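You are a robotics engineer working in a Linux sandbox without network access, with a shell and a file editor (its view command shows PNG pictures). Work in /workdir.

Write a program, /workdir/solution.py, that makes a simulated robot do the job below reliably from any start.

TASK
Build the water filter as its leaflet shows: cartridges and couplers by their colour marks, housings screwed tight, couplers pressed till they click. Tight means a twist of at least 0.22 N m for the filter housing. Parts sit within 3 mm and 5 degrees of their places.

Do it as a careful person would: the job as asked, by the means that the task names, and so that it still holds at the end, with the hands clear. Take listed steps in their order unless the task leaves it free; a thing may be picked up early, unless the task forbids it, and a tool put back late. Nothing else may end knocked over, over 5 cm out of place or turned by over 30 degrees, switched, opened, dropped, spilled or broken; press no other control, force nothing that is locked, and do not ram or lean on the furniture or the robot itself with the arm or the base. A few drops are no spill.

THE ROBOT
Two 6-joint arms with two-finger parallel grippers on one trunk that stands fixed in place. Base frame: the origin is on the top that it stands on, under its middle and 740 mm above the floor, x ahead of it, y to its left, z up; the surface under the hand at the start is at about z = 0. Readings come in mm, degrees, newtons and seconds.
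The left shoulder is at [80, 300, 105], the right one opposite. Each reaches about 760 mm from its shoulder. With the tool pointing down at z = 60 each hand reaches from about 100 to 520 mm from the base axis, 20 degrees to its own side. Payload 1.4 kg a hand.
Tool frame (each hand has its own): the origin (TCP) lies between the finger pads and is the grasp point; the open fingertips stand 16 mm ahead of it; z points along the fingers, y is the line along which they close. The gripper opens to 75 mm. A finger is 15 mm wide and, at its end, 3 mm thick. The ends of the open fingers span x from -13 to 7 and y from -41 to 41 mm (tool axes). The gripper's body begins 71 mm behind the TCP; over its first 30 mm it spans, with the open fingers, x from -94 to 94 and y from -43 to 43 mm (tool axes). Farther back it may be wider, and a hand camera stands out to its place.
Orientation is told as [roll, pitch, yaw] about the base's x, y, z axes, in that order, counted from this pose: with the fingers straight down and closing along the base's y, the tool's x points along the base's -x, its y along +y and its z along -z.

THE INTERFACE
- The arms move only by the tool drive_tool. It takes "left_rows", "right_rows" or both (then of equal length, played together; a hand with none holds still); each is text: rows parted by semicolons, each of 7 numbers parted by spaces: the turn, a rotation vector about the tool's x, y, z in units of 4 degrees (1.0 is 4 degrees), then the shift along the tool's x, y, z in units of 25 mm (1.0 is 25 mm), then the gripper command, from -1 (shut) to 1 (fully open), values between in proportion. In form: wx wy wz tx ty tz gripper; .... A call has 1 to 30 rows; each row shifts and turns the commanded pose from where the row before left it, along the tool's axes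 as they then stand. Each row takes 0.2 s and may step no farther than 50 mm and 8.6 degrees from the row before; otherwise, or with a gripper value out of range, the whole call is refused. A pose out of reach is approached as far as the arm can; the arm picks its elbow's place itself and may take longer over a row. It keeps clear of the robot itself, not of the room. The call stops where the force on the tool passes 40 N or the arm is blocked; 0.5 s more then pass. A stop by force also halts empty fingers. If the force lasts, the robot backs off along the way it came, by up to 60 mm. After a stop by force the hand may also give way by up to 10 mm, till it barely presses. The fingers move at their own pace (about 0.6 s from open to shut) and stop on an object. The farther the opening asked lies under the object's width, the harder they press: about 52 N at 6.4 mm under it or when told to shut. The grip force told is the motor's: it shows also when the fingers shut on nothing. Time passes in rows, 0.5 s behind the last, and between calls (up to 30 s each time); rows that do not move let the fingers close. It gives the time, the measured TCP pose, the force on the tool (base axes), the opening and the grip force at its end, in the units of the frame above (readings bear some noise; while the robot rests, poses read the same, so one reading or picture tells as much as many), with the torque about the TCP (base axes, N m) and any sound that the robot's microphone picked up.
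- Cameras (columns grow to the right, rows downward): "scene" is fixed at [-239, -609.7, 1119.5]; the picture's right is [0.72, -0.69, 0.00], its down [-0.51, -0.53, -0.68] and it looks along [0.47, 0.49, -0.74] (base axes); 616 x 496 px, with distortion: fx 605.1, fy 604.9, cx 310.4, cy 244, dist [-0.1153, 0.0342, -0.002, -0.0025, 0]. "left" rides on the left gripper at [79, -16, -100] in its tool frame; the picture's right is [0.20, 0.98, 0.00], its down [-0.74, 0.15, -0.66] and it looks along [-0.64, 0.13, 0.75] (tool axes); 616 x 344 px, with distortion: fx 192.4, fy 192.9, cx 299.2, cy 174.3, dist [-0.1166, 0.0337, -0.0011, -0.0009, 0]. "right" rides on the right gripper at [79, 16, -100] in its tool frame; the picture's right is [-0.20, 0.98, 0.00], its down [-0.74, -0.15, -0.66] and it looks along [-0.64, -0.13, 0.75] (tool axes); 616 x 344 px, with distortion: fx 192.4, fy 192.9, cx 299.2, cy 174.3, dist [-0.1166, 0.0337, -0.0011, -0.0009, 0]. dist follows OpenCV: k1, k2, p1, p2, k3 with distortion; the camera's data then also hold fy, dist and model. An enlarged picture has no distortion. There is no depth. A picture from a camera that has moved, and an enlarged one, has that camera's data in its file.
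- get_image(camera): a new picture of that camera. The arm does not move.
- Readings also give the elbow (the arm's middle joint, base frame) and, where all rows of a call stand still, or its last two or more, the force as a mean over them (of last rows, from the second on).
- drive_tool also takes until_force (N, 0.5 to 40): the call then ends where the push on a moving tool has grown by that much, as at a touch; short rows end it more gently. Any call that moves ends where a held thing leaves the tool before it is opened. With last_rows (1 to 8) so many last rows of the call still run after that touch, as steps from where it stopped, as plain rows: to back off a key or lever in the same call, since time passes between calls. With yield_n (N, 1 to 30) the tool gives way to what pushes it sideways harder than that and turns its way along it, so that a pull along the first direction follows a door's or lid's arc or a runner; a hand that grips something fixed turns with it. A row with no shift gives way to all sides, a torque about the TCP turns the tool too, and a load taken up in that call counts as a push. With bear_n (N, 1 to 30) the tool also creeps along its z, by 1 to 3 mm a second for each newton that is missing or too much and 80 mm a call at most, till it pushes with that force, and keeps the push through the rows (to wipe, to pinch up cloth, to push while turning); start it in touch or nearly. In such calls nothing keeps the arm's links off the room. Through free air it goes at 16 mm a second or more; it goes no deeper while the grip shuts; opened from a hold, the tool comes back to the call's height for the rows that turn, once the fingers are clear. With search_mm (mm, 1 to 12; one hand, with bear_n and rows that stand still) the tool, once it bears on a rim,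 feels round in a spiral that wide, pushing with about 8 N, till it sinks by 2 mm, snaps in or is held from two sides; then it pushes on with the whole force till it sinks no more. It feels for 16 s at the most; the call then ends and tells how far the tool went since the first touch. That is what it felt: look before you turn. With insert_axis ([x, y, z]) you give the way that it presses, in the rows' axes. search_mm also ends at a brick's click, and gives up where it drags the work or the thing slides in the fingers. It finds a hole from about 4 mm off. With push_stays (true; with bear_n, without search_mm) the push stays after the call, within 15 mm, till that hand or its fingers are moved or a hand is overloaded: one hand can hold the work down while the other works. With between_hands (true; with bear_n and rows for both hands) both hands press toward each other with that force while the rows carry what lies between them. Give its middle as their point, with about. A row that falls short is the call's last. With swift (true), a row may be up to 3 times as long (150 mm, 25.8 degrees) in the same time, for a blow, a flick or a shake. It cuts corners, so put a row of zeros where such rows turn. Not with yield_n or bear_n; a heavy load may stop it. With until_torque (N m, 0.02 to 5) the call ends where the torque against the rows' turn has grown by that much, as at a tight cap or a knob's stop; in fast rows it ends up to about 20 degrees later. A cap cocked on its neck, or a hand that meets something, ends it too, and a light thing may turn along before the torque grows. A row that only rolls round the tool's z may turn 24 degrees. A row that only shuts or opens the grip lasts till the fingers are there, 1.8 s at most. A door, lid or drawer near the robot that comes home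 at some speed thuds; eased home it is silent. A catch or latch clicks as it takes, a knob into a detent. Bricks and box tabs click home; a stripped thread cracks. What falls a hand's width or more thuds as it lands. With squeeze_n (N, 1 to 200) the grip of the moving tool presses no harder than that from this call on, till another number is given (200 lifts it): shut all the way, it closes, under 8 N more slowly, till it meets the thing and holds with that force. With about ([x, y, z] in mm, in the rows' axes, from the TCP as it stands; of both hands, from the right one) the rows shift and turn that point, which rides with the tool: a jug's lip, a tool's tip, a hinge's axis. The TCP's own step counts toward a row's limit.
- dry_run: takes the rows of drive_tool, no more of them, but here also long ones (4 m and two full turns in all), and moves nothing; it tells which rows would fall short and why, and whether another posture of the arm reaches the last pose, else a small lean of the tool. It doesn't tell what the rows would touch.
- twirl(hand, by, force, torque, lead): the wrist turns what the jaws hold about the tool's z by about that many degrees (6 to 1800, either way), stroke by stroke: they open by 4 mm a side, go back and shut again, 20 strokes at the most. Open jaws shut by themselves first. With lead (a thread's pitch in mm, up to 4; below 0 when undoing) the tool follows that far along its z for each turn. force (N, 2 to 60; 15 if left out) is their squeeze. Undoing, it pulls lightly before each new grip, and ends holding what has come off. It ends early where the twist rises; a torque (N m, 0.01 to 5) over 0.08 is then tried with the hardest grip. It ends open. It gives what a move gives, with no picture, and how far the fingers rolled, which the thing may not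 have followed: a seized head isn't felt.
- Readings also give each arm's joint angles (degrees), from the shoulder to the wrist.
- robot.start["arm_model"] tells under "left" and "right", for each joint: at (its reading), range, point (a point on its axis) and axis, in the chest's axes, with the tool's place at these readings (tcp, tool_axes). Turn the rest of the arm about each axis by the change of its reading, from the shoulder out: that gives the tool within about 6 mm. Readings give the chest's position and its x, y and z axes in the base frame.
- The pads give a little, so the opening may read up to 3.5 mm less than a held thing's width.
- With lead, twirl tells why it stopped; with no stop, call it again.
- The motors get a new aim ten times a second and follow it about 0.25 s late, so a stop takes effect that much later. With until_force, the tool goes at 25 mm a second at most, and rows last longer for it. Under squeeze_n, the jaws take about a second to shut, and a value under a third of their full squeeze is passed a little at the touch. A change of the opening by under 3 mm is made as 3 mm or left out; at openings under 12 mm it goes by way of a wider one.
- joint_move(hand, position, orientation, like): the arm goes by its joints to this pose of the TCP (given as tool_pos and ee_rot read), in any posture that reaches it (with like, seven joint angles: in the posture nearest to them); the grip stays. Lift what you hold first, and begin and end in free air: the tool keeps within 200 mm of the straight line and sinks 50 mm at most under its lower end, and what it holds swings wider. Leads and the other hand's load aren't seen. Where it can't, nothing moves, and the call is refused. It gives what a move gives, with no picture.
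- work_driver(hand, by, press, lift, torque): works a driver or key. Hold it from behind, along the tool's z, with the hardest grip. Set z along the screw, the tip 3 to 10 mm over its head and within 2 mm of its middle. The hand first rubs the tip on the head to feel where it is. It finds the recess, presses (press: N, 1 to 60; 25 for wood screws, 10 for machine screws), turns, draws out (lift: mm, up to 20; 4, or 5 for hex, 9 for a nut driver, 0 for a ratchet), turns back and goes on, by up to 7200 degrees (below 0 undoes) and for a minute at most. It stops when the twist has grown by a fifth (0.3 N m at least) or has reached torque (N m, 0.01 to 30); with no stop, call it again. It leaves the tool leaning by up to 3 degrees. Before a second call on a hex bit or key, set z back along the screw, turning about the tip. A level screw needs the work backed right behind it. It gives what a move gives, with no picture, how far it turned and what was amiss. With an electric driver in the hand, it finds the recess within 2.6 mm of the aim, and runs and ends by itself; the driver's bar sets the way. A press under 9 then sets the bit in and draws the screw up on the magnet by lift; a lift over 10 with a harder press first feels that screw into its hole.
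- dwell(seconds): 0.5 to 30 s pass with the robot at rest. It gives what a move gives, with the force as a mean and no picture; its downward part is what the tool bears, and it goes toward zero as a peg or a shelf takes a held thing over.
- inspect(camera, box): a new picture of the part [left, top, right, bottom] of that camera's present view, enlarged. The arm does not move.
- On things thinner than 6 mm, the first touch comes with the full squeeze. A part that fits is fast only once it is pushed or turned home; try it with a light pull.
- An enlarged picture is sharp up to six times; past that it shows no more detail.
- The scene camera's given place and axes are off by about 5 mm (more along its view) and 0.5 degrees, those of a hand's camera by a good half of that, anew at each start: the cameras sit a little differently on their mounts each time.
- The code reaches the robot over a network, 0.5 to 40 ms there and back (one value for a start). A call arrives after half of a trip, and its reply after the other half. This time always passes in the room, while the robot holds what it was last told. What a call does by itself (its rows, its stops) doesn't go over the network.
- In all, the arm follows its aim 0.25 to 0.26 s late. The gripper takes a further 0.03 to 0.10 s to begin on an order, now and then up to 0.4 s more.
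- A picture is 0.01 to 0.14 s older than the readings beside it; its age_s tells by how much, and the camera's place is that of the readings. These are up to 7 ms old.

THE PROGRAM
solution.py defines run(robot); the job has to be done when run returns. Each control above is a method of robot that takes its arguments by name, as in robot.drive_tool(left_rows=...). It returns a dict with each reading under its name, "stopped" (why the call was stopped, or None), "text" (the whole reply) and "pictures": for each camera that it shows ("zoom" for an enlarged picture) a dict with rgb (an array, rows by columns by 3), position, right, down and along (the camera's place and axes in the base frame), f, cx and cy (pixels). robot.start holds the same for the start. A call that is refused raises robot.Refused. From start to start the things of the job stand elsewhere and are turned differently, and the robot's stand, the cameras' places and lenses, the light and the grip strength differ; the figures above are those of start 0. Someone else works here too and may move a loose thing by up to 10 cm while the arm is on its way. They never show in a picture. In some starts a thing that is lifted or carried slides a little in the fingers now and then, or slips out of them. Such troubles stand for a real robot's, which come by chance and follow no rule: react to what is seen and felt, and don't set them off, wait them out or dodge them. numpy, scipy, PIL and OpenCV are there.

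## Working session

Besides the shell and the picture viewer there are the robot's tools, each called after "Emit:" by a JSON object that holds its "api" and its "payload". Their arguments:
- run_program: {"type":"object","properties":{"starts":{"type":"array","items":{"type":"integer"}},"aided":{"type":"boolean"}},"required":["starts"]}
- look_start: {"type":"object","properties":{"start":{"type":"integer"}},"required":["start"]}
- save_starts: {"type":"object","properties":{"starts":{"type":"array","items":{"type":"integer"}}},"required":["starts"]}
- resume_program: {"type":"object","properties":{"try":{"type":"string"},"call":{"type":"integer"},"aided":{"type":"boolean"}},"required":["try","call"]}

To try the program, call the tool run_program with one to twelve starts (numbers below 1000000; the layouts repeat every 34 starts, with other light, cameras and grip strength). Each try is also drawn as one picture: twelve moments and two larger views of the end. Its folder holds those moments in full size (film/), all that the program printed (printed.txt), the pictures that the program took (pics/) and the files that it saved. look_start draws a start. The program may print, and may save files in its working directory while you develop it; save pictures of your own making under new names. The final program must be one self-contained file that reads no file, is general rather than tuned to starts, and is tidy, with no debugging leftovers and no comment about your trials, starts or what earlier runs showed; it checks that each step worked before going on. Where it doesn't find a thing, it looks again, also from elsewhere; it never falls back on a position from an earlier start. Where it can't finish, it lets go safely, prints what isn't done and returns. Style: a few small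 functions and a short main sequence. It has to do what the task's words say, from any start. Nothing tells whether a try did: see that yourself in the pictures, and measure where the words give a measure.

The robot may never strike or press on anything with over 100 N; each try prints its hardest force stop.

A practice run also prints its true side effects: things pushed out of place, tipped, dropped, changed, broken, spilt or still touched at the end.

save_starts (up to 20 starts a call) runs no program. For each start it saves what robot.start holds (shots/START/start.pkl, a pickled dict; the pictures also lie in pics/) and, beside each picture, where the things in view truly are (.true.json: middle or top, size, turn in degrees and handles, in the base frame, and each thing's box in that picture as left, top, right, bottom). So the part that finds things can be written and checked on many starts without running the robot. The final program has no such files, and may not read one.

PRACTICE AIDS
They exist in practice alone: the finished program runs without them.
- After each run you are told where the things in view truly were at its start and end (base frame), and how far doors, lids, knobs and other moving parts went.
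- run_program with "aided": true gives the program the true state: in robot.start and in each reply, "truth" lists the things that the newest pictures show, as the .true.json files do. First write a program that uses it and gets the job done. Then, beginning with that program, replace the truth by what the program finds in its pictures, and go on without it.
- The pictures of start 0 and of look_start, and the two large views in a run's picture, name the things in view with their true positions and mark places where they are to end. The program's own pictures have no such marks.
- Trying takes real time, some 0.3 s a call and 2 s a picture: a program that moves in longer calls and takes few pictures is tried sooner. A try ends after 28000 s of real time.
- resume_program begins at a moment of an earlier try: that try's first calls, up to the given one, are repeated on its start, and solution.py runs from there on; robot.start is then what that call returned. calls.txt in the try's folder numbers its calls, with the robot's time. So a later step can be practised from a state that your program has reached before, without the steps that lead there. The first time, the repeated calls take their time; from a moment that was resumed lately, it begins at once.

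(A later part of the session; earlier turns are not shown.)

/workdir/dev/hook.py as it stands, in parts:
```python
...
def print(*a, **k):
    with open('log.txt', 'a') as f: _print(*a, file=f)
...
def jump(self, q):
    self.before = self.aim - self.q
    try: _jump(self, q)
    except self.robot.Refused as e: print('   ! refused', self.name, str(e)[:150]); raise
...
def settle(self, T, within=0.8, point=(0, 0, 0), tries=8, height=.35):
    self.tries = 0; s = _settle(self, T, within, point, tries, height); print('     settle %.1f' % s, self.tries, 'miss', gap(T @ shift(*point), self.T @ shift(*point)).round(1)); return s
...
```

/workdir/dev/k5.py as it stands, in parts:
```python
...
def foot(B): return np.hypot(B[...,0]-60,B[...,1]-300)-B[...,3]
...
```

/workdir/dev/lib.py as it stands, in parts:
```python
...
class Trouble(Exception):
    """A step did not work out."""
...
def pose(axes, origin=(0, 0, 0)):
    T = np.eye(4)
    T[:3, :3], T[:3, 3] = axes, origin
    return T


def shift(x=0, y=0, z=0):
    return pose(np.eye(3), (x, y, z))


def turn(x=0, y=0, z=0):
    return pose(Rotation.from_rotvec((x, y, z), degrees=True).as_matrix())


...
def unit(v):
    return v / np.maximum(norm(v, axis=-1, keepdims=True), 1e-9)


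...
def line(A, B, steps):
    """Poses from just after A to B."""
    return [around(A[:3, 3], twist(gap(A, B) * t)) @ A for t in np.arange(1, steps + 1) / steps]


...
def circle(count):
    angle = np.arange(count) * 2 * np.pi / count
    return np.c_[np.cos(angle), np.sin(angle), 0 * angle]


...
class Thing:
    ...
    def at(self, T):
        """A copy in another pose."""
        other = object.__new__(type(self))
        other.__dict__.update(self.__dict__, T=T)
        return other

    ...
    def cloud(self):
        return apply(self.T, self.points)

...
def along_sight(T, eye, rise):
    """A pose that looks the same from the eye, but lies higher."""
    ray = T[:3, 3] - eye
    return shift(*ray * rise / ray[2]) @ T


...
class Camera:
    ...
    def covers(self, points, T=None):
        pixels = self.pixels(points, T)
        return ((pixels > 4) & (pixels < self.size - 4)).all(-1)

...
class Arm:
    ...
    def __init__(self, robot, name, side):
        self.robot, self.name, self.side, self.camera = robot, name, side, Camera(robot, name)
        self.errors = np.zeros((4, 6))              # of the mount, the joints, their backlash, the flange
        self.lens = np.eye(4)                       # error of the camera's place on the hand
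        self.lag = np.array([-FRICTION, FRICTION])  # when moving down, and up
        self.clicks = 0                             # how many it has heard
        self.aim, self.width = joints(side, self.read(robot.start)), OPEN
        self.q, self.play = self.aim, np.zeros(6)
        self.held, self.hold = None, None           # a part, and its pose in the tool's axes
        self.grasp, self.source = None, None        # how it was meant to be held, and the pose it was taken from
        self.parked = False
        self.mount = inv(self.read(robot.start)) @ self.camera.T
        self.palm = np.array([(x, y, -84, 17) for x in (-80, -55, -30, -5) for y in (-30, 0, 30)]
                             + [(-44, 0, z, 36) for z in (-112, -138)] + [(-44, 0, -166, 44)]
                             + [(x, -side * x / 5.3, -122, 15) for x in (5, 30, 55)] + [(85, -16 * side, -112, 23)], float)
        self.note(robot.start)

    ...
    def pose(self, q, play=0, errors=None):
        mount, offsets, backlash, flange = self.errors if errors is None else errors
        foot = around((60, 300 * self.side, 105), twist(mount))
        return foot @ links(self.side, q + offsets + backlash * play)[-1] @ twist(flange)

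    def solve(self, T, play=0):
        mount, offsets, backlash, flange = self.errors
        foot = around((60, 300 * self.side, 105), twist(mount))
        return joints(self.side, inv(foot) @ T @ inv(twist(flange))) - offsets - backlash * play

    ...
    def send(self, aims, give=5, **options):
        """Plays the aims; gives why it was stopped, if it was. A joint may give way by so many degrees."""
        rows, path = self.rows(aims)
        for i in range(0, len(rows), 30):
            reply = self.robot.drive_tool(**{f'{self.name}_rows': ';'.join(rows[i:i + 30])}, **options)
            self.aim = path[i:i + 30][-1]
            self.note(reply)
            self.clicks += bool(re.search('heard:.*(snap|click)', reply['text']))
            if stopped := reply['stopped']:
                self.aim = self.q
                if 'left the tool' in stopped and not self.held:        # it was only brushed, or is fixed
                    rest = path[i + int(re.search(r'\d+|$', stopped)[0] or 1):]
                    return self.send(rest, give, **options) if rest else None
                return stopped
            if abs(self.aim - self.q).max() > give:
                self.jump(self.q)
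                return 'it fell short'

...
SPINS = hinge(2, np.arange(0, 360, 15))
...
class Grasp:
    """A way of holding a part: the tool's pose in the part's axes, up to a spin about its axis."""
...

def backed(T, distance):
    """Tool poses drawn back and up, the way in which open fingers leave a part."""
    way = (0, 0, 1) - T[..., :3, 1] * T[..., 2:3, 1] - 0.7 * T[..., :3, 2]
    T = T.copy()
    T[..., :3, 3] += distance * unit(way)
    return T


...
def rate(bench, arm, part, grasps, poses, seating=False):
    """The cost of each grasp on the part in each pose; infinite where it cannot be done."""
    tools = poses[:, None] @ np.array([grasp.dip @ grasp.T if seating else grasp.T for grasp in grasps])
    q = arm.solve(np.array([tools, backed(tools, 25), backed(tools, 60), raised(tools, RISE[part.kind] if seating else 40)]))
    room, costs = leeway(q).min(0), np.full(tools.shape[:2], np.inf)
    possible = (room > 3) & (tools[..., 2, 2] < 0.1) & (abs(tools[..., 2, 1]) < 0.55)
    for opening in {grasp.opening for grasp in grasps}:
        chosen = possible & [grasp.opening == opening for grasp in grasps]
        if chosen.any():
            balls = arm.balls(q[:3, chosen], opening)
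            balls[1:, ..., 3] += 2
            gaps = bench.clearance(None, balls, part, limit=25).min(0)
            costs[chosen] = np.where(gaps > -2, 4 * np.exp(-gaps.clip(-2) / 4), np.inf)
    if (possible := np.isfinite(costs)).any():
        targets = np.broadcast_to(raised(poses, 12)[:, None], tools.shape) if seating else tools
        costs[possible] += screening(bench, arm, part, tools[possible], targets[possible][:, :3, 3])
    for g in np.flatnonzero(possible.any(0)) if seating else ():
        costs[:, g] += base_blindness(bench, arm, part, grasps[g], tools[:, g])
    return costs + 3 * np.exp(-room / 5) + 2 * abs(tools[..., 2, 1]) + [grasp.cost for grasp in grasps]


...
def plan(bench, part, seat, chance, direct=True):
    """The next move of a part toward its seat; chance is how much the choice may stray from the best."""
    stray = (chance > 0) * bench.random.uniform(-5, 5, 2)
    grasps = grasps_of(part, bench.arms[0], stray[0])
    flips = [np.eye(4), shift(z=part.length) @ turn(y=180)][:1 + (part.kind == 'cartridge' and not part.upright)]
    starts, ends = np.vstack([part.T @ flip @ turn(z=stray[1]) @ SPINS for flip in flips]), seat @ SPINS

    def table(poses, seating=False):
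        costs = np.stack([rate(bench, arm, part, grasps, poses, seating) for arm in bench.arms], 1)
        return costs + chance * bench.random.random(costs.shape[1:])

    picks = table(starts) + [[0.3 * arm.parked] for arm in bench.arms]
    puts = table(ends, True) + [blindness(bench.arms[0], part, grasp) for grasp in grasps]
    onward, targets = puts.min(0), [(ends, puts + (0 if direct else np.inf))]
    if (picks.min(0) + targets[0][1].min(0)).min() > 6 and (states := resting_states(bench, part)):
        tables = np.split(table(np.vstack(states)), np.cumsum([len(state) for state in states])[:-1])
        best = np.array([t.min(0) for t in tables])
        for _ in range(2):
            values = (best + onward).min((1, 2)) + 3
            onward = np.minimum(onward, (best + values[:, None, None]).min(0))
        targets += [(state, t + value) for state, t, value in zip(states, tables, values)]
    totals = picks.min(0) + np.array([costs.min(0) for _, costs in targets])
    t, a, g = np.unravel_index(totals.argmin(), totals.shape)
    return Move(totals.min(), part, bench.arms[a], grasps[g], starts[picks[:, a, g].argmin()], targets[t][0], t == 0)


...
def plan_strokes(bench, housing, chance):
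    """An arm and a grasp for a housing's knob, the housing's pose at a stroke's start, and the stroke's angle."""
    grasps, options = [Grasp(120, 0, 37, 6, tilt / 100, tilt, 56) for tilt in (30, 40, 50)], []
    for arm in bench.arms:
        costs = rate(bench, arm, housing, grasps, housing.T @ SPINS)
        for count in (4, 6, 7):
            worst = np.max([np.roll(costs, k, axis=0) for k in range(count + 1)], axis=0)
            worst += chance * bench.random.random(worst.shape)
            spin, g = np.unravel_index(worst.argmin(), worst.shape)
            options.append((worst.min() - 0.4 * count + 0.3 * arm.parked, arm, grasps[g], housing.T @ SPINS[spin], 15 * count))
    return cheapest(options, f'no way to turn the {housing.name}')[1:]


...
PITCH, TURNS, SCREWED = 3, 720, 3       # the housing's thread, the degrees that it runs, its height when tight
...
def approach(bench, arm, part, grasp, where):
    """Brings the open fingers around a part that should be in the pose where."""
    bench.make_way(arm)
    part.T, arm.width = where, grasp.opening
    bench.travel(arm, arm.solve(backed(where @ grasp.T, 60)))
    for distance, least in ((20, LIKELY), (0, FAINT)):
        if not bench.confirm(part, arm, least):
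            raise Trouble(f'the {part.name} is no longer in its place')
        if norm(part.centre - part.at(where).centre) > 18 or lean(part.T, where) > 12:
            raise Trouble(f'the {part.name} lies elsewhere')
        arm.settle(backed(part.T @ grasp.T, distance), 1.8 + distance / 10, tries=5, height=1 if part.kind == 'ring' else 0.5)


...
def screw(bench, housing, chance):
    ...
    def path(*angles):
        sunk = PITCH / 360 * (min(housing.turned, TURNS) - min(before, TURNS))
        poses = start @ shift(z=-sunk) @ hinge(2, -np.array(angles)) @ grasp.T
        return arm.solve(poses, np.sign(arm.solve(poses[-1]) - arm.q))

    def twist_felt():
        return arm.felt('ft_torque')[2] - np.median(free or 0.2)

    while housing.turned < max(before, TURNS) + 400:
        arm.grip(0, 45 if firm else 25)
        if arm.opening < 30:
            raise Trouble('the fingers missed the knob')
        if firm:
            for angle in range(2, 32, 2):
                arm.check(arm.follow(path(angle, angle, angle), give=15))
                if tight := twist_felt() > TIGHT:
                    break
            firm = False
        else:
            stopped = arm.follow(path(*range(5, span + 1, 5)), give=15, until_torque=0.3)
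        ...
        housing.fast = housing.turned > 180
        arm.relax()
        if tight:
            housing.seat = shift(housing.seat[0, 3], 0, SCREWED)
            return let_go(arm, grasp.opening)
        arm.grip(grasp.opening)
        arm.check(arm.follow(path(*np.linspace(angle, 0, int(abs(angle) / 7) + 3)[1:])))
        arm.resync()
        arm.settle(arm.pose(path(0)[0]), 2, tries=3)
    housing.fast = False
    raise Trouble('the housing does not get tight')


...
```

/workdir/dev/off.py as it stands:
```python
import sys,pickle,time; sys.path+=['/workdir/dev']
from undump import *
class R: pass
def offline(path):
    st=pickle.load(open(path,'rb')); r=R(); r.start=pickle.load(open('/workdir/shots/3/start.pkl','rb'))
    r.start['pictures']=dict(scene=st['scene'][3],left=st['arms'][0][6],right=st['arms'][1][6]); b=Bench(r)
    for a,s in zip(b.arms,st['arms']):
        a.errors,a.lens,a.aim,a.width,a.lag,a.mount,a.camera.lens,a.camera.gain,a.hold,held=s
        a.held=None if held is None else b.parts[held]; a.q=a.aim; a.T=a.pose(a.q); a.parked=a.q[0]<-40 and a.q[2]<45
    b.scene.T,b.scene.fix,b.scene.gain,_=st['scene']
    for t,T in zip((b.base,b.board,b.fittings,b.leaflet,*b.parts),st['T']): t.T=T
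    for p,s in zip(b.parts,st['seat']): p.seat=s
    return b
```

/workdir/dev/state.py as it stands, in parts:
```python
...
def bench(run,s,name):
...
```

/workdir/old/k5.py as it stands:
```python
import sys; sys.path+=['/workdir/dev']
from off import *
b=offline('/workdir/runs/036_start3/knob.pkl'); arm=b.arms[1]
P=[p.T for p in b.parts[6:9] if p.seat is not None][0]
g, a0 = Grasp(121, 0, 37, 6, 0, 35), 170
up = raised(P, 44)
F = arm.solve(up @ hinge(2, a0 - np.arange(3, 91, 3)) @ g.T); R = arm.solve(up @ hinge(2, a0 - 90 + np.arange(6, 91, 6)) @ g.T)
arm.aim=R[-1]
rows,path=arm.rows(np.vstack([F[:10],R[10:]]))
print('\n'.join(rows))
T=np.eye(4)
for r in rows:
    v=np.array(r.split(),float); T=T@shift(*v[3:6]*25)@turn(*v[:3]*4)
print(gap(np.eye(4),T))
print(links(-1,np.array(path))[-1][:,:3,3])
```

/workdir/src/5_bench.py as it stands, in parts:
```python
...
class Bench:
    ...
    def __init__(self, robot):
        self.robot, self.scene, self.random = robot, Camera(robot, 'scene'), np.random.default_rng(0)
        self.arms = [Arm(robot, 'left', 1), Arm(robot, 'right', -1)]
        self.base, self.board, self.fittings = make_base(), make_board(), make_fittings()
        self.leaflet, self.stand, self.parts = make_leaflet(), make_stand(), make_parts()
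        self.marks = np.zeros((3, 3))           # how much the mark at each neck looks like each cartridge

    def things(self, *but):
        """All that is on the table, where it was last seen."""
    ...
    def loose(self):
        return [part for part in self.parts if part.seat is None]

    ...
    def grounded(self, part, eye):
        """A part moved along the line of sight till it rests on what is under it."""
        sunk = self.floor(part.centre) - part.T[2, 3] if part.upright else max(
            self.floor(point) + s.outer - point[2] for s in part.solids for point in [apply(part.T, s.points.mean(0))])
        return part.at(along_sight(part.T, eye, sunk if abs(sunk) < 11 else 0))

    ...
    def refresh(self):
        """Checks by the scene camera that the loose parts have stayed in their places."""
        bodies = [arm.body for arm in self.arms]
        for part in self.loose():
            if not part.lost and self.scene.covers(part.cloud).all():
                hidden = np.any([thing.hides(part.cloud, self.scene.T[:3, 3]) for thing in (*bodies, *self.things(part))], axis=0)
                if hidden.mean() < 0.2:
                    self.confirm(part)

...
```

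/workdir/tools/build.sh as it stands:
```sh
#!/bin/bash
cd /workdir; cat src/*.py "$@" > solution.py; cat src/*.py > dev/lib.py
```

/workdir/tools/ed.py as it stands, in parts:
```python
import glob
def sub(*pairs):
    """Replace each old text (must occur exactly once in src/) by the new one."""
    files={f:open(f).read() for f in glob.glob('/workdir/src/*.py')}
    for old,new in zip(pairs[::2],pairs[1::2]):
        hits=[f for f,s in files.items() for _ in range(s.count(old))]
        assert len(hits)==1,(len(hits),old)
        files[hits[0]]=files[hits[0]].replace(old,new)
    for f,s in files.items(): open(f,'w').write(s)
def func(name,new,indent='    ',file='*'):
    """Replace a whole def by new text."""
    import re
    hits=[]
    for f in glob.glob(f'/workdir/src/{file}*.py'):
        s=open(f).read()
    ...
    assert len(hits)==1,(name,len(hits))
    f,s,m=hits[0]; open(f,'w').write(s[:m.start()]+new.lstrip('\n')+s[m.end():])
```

```bash
cd /workdir/dev && cat > k6.py <<'E'
from k5 import *
G={'finger':slice(0,34),'palm':slice(34,46),'motor':slice(46,49),'brack':slice(49,52),'cam':slice(52,53),'wrist':slice(53,57),'fore':slice(57,64)}
def pairs(B):
    out={}
    for g,s in G.items():
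        P=B[:,s]
        for name,(x,y) in dict(footL=(60,300),footR=(60,-300),trunk=(0,0)).items():
            for top in (60,110,150):
                side=np.hypot(P[...,0]-x,P[...,1]-y); end=np.maximum(P[...,2]-top,0)
                out[g,name,top]=(np.hypot(side,end)-P[...,3]).min(1)
        if g!='fore':
            for k in range(5):
                out[g,'upper',k]=(norm(P[...,:3]-B[:,64+k,None,:3],axis=-1)-P[...,3]).min(1)
    return out
pf,ph=pairs(F),pairs(H)
left=np.ones(len(H),bool)
for _ in range(12):
    best=None
    for k in pf:
        th=np.sort(pf[k])[12]
        n=(left&(ph[k]<th)).sum()
        if best is None or n>best[0]: best=n,k,th
    n,k,th=best; print(n,k,th.round(),np.sort(pf[k])[[0,3,6,12,24,48]].round()); left&=~(ph[k]<th)
print(left.sum())
import matplotlib
E
python3 k6.py 2>&1 | tail -16
python3 - <<'E'
from k5 import *
# picture: nearest hand ball to the foot axis, in the frame that turns with J1, hits red, free green
im=np.full((500,1500,3),255,'u1')
def plot(S,B,col):
    for (side,q),b_ in zip(S,B):
        d=foot(b_[:53]); i=d.argmin(); p=b_[i]
        if d[i]>150: continue
        u=unit(p[:2]-(60,300))*d[i]
        cv2.circle(im,(int(250-u[1]*1.6),int(250-u[0]*1.6)),2,col,-1)
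        cv2.circle(im,(int(520+d[i]*3),int(480-p[2]*2)),2,col,-1)
        cv2.circle(im,(int(1250+q[0]*1.6),int(480-d[i]*3)),2,col,-1)
plot(free,F,(0,160,0)); plot(hit,H,(0,0,255))
cv2.circle(im,(250,250),112,(0,0,0)); cv2.line(im,(730,0),(730,500),(0,0,0)); cv2.line(im,(1000,270),(1500,270),(0,0,0))
cv2.imwrite('../pics/a.png',im)
E
```

```text
26 ('finger', 'footL', 110) 77.0 [55. 67. 72. 77. 82. 85.]
14 ('brack', 'upper', 0) 71.0 [46. 54. 58. 71. 74. 79.]
8 ('palm', 'footL', 110) 63.0 [46. 53. 58. 63. 69. 74.]
6 ('cam', 'footL', 60) 65.0 [54. 57. 61. 65. 70. 79.]
5 ('palm', 'upper', 1) 96.0 [ 73.  86.  88.  96. 100. 106.]
4 ('finger', 'trunk', 110) 80.0 [ 62.  67.  71.  80.  87. 103.]
4 ('fore', 'trunk', 60) 146.0 [ 85. 111. 135. 146. 162. 188.]
3 ('motor', 'footL', 60) 83.0 [ 63.  71.  78.  83.  91. 101.]
3 ('motor', 'upper', 3) 161.0 [151. 156. 159. 161. 163. 167.]
3 ('cam', 'upper', 0) 40.0 [29. 36. 37. 40. 43. 56.]
2 ('finger', 'footL', 60) 81.0 [59. 69. 74. 81. 89. 94.]
126
Traceback (most recent call last):
  File "/workdir/dev/k6.py", line 25, in <module>
    import matplotlib
ModuleNotFoundError: No module named 'matplotlib'
left hand would fall short: row 30 (row 30: the arm would meet the other arm; short by 8.0 mm and 1.0 degrees; no clear posture reaches the last pose 
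left hand would fall short: row 23, 24, 25, 26, 27, 28, 29, 30 (row 23: the arm would meet the other arm; short by 7.0 mm and 1.0 degrees; no clear po
(887, 69, 4) (233, 69, 4)
```

View /workdir/pics/a.png

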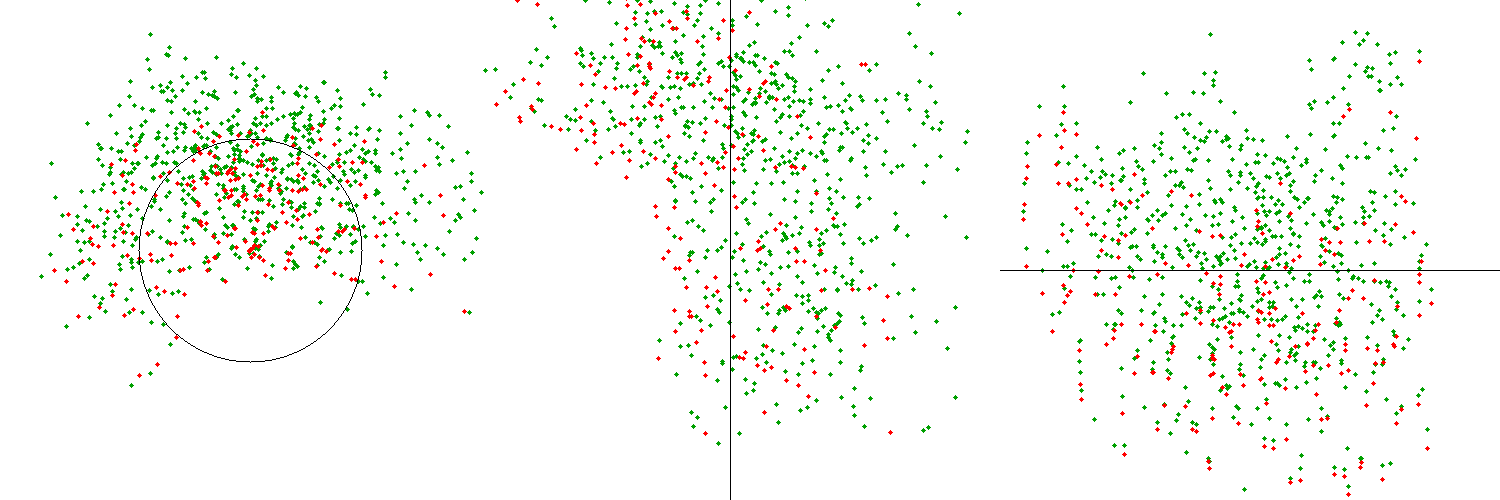

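```bash
cd /workdir && sed -n '/^\[302s.*carry/,/^\[343s\|free_hand/p;/^\[408s.*carry/,/free_hand/p;/^\[533s.*carry/,/held/p' runs/049_start25/log.txt | cut -c1-170; sed -n '/^\[1382s.*carry/,/^\[1452s.*carry/p' runs/049_start9/log.txt | cut -c1-170
```

```text
[302s cpu73] carry black ring at [265. 246.  26.] up=True left h14 tilt 0.0 cost 6.0 seat
  f65 black ring n1 s0.83 at [266.5 247.9  23.3] moved [ 1.1  2.1 -2.3] lean 0.2
     settle 38.6 0 miss [-1.6 -0.6 -2.3 -0.   0.7 -0.3]
  f66 black ring n1 s0.79 at [267.6 247.8  23.4] moved [ 1.  -0.1  0.1] lean 0.0
     settle 17.8 5 miss [-4.3  0.1  5.1  0.2  1.5 -0.2]
  f67 held lost, opening 0.0
[342s] TROUBLE in carry: Trouble the black ring is not seen in the hand < see_held < see_held < pick < carry
[342s cpu73] free_hand left
[408s cpu103] carry black ring at [264. 246.  26.] up=True left h13 tilt 2.416970185086919 cost 6.6 seat
  f90 black ring n1 s0.83 at [265.5 248.7  23.4] moved [ 1.6  2.3 -2.2] lean 0.2
     settle 38.8 0 miss [-0.   0.8 -3.6  0.4  0.6 -0.3]
  f91 black ring n1 s0.78 at [266.4 247.4  23.5] moved [ 0.9 -1.2  0.1] lean 0.1
     settle 16.5 5 miss [-3.5  2.   5.4  0.1  0.3 -0.1]
  f92 held lost, opening 0.0
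[468s] TROUBLE in carry: Trouble the black ring is not seen in the hand < see_held < see_held < pick < carry
[468s cpu103] free_hand left
[533s cpu130] carry black ring at [261. 246.  26.] up=True left h14 tilt -0.7921793444588721 cost 7.7 seat
  f114 black ring n1 s0.82 at [263.2 247.9  22.9] moved [ 2.1  2.1 -2.6] lean 0.3
     settle 43.5 1 miss [-0.  -0.9  0.5 -0.1 -0.7  0.4]
  f115 black ring n1 s0.76 at [263.7 246.7  22.8] moved [ 0.4 -1.3 -0.1] lean 0.3
     settle 20.5 3 miss [ 0.3 -0.1 -0.6 -0.  -0.6  1.3]
  f116 held black ring s0.67 change [-0.1  0.4  0.3  0.   0.   0. ] opening 2.7
[1382s cpu107] carry white housing at [ 275. -398.   29.] up=False right h95 tilt -70.0 cost 1.5 seat
  f220 white housing n1 s0.62 at [ 275.7 -396.8   29.4] moved [0.2 0.8 0. ] lean 93.8
     settle 20.1 0 miss [-1.3 -0.1 -3.6  0.3  0.7  0. ]
  f221 white housing n1 s0.57 at [ 275.8 -396.2   29.3] moved [ 0.1  0.6 -0.1] lean 93.9
     settle 9.3 1 miss [ 0.4 -0.   1.4 -0.2 -0.4  0.2]
  f222 held lost, opening 49.7
[1408s] TROUBLE in carry: Trouble the white housing is not seen in the hand < see_held < see_held < pick < carry
[1408s cpu108] free_hand left
[1408s cpu108] free_hand right
   relax free_hand t=1407.6 p [ 251.4 -416.6   69.9] F [-0.6, -1.3, -4.1] M [-0.02, -0.14, 0.07] open 49.7 31.4 lead [ 0.23 -0.98 -1.51  0.82  0.74  0.9 ]
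  f223 held lost, opening 49.7
     settle 7.3 3 miss [-4.8 -1.6  6.8 -0.6  1.9 -0.2]
   ! short right q [ 16.35   7.69 110.56  43.06  94.92  14.52] aim-q [ 0.42  5.8   3.85 -8.93 -1.08 -0.73] goal [ 16.87  14.31 114.43  33.99  93.67  13.86] 12
   relax put_down t=1428.4 p [ 374.2 -203.1   62.5] F [-2.1, -0.8, 1.9] M [-0.07, 0.07, -0.03] open 49.4 29.7 lead [ 0.1   0.81  0.02 -0.15 -0.17  0.06]
  f224 white housing n1 s0.61 at [ 398.4 -205.3   36.4] moved [ -6.5  -2.2 -22.3] lean 89.7
[1452s cpu108] find_base 
  f225 base n34 s0.70 at [364.6  59.7  91.7] moved [-40.1  -7.5  -0.7] lean 0.3
  f226 base n1 s0.73 at [364.6  59.4  91.5] moved [ 0.  -0.2 -0.1] lean 0.3
[1452s cpu110] install white housing x=85 setbacks=1 state s10 at 1452.4
  f227 white housing n1 s0.73 at [ 397.1 -205.4   36. ] moved [-1.3 -0.1 -0.5] lean 89.7
  f228 blue coupler n1 s0.55 at [ 210.3 -116.1   19.7] moved [ 0.8  0.8 -1.9] lean 89.3
  f229 red coupler n1 s0.57 at [170.8 253.9  11.8] moved [ 0.1  0.2 -0.3] lean 90.7
[1452s cpu111] carry white housing at [ 396. -206.   38.] up=False right h68 tilt -71.74687770304692 cost 3.9 seat
```

```bash
cd /workdir && python3 - <<'E'
import sys; sys.path+=['tools']
from ed import *
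sub(
# awkward postures
"""        self.parked = False
        self.mount""","""        self.parked, self.awkward = False, []       # the latter: joint angles at which it fell short
        self.mount""",
"""                self.jump(self.q)
                return 'it fell short'""","""                self.awkward.append(self.q)
                self.jump(self.q)
                return 'it fell short'""",
"""    return costs + 3 * np.exp(-room / 5) + 2 * abs(tools[..., 2, 1]) + [grasp.cost for grasp in grasps]
""","""    return costs + 3 * np.exp(-room / 5) + cramp(arm, q[0]) + 2 * abs(tools[..., 2, 1]) + [grasp.cost for grasp in grasps]
""",
"""def backed(T, distance):""",'''def cramp(arm, q):
    """A cost for a tightly folded arm, and for postures in which it fell short before."""
    q = np.nan_to_num(q)
    return np.clip((q[..., 2] - 132) / 8, 0, None) + sum(5 * np.exp(-norm(q - bad, axis=-1) ** 2 / 35 ** 2) for bad in arm.awkward)


def backed(T, distance):''',
# grounding
"""    starts, ends = np.vstack([part.T @ flip @ turn(z=stray[1]) @ SPINS for flip in flips]), seat @ SPINS
""","""    where = bench.grounded(part, part.T[:3, 3] + (0, 0, 1)).T
    starts, ends = np.vstack([where @ flip @ turn(z=stray[1]) @ SPINS for flip in flips]), seat @ SPINS
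""",
"""        return part.at(along_sight(part.T, eye, sunk if abs(sunk) < 11 else 0))""",
"""        return part.at(along_sight(part.T, eye, sunk if -11 < sunk < 18 else 0))""",
"""            raise Trouble(f'the {part.name} lies elsewhere')""","""            bench.just_seen = part
            raise Trouble(f'the {part.name} lies elsewhere')""",
"""        bodies = [arm.body for arm in self.arms]
        for part in self.loose():
            if not part.lost and self.scene.covers(part.cloud).all():
""","""        bodies, known, self.just_seen = [arm.body for arm in self.arms], self.just_seen, None
        for part in self.loose():
            if not part.lost and part is not known and self.scene.covers(part.cloud).all():
""",
"""looks like each cartridge
""","""looks like each cartridge
        self.just_seen = None                   # a part that a hand has just seen from close by
""",
# screwing
"[Grasp(120, 0, 37, 6, tilt / 100, tilt, 56)","[Grasp(123, 0, 37, 8.5, tilt / 100, tilt, 56)",
"""        if arm.opening < 30:
            raise Trouble('the fingers missed the knob')""","""        if abs(arm.opening - grasp.width) > 6:
            raise Trouble('the fingers missed the knob')""",
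"arm.settle(arm.pose(path(0)[0]), 2, tries=3)","arm.settle(arm.pose(path(0)[0]), 2.5, tries=3, height=0.9)",
"""    housing.fast = False
    raise Trouble('the housing does not get tight')""","""    housing.fast, housing.turned = False, 0.7 * TURNS
    raise Trouble('the housing does not get tight')""",
)
E
tools/build.sh dev/hook.py; cat dev/world2.py; grep -n "def floor" -A8 src/5_bench.py | head -3
```

```text
from state import *
import time
def whole(run,s):
    b=bench(run,s,'s01'); out=[]; t0=time.time()
    for a in b.arms: a.q=a.aim=PARKS[0]; a.T=a.pose(a.q); a.parked=True
    def do(m):
        p=m.part; c=rate(b,m.arm,p,[m.grasp],m.ends,m.seating)[:,0]; p.T=m.ends[c.argmin()]
        return f"{m.arm.name[0]}{m.grasp.T[2,3]:.0f}/{m.grasp.tilt}({m.cost:.0f}){'' if m.seating else ('U' if p.upright else 'L')+'%d,%d'%tuple(p.centre[:2])} "
    room,h=min(((rolling_room(b,p),p) for p in b.parts if p.kind=='housing' and not p.lost),key=lambda x:x[0])
    if room<75:
        m=plan(b,h,b.base.T@shift(z=9),0,False); out.append(f'SEC{room}:'+(do(m) if np.isfinite(m.cost) else 'FAIL '))
    for name,x in steps(b):
        parts=[p for p in b.parts if p.name==name and p.seat is None and not p.lost]
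        if not parts: out.append('LOST '); continue
        kind=parts[0].kind; txt=kind[:3]+':'
        for k in range(4):
            try: m=cheapest([plan(b,p,b.base.T@shift(x,0,LET_GO[kind]),0) for p in parts],'')
            except Trouble: txt+='FAIL '; p=parts[0]; break
            p=m.part; txt+=do(m)
            if m.seating: break
        p.seat=shift(x,0,REST[kind]); p.T=b.base.T@p.seat
        try:
            if kind=='housing': a,g,_,span=plan_strokes(b,p,0); txt+=f'S{span} '
            if kind=='coupler': a,g,_=plan_press(b,p,0); txt+=f'P{a.name[0]}{g.tilt} '
        except Trouble: txt+='NOFIX '
        if kind!='ring' or 'FAIL' in txt or m.cost>5: out.append(txt[4:]+'| ')
    print(s,f'{time.time()-t0:.0f}s',''.join(out),flush=True)
for k in sys.argv[1:]:
    r,s=k.split('_'); whole(r,int(s))
47:    def floor(self, point):
48-        """The height of what a part would lie on."""
49-        for thing, top in ((self.base, BASE_TOP), (self.fittings, REST_TOP), (self.board, BOARD_TOP)):
```

```bash
cd /workdir && python3 - <<'E'
import sys; sys.path+=['tools']
from ed import *
sub("sunk if -11 < sunk < 18 else 0))","sunk if abs(sunk) < 11 or part.cloud[:, 2].min() < -3 else 0))")
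E
tools/build.sh dev/hook.py; cd dev; python3 - <<'E'
from state import *
b=bench('049',4,'s12')
p=b.parts[9]
m=plan(b,p,b.base.T@shift(-148,0,5),0); print(m.cost,m.arm.name,m.grasp.tilt,m.seating,m.arm.solve(m.start@m.grasp.T).round(),m.ends[0][:3,3])
E
(timeout 560 python3 world2.py 045_7 045_12 049_18 049_25 045_31 > /tmp/w1.txt 2>&1 & timeout 560 python3 world2.py 045_26 045_33 044_5 044_6 049_22 > /tmp/w2.txt 2>&1; wait); cat /tmp/w1.txt /tmp/w2.txt
```

```text
5.340266061986559 left -50.0 False [ 82.  35.  85.  29. 111.  33.] [410. 325.   9.]
7 19s SEC24:r95/-60.0(6)U350,-440 l14/0.0(8) | l14/0.0(8) | r14/0.0(8) | LOST l84/20.0(1) | l60/30.0(2) | r68/40.0(3) S105 | r95/-70.0(3) S90 | r93/70.0(6)U395,-245 r68/30.0(2) S105 | r47/70.0(7) Pl30 | r52/40.0(1) Pr30 | 
12 17s SEC72:r95/-60.0(6)U335,-320 r14/0.0(6) | r14/0.0(7) | r14/0.0(7) | l60/40.0(2) | r60/40.0(2) | l60/30.0(1) | r68/30.0(2) S105 | r68/30.0(2) S105 | r92/90.0(5)L305,-350 r95/-70.0(2) S90 | r49/60.0(6) Pr35 | r52/-50.0(6)U455,-365 r51/50.0(1) Pl30 | 
18 15s l16/0.0(7) | l16/0.0(7) | l16/0.0(8) | l84/20.0(1) | l85/10.0(1) | l84/20.0(1) | l68/30.0(2) S105 | l68/40.0(3) S105 | r68/-70.0(2) S105 | l47/70.0(4) Pl0 | l46/-90.0(15)L380,445 l51/50.0(2) Pr30 | 
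25 19s l14/0.0(6) | l14/0.0(7) | l14/0.0(7) | l60/30.0(1) | l84/20.0(1) | l84/20.0(1) | l68/40.0(3) S105 | r95/-70.0(6)U365,-140 l68/40.0(2) S105 | r91/110.0(5)L290,-140 l95/-70.0(2) S90 | l49/60.0(7) Pl35 | l51/50.0(4) Pr30 | 
31 16s SEC60:r94/50.0(5)U410,-335 l13/-10.0(8) | r14/0.0(8) | l14/0.0(8) | l60/30.0(1) | r59/50.0(3) | l84/20.0(1) | r68/40.0(2) S90 | r68/30.0(2) S90 | r95/-70.0(4) S90 | LOST l44/90.0(8)L320,340 l49/60.0(3) Pl30 | 
26 28s l14/0.0(6) | l14/0.0(6) | l14/0.0(7) | l84/-60.0(4) | l84/20.0(1) | l84/20.0(1) | l95/-70.0(6)U320,445 l68/30.0(2) S105 | r91/120.0(7)L290,-155 l95/-60.0(4) S105 | r91/120.0(5)L290,-155 l95/-70.0(2) S90 | r46/-90.0(7)L229,-95 l49/60.0(3) Pl35 | l47/70.0(7) Pr30 | 
33 20s SEC24:r119/80.0(8)U455,-140 l16/0.0(8) | l16/0.0(8) | l14/0.0(8) | l84/-60.0(4) | l84/20.0(1) | l84/20.0(1) | l68/30.0(2) S105 | l68/40.0(3) S105 | r95/-70.0(5)U365,-110 l68/30.0(2) S90 | r51/-60.0(5)U350,-185 r52/40.0(1) Pl35 | l49/60.0(4) Pl35 | 
5 22s SEC60:r95/-60.0(5)U470,-350 l14/0.0(8) | l14/0.0(8) | r14/0.0(7) | l84/20.0(1) | l84/20.0(1) | r60/40.0(2) | r68/30.0(2) S90 | r95/-70.0(3) S105 | r91/110.0(7)L335,-335 r67/50.0(3) S90 | l39/120.0(8)L320,340 l51/50.0(3) Pl30 | l42/100.0(8)L320,340 l49/60.0(3) Pr30 | 
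6 14s l14/0.0(7) | l14/0.0(7) | r14/0.0(8) | l84/20.0(1) | l84/20.0(1) | l84/20.0(1) | r68/-70.0(3) S105 | l95/-60.0(5) S90 | r91/100.0(5)L275,-410 r95/-70.0(2) S90 | r47/70.0(5) Pl30 | LOST 
22 12s r14/0.0(8) | l14/0.0(8) | r14/0.0(7) | l60/30.0(1) | l60/30.0(1) | l60/30.0(3) | r68/-70.0(3) S90 | r95/-80.0(2) S105 | r95/-70.0(2) S105 | r47/70.0(5) Pl40 | r39/120.0(10)L365,-350 r51/50.0(2) Pr35 | 
```

```bash
cd /workdir && tools/build.sh dev/hook.py
```

```text
(no output)
```

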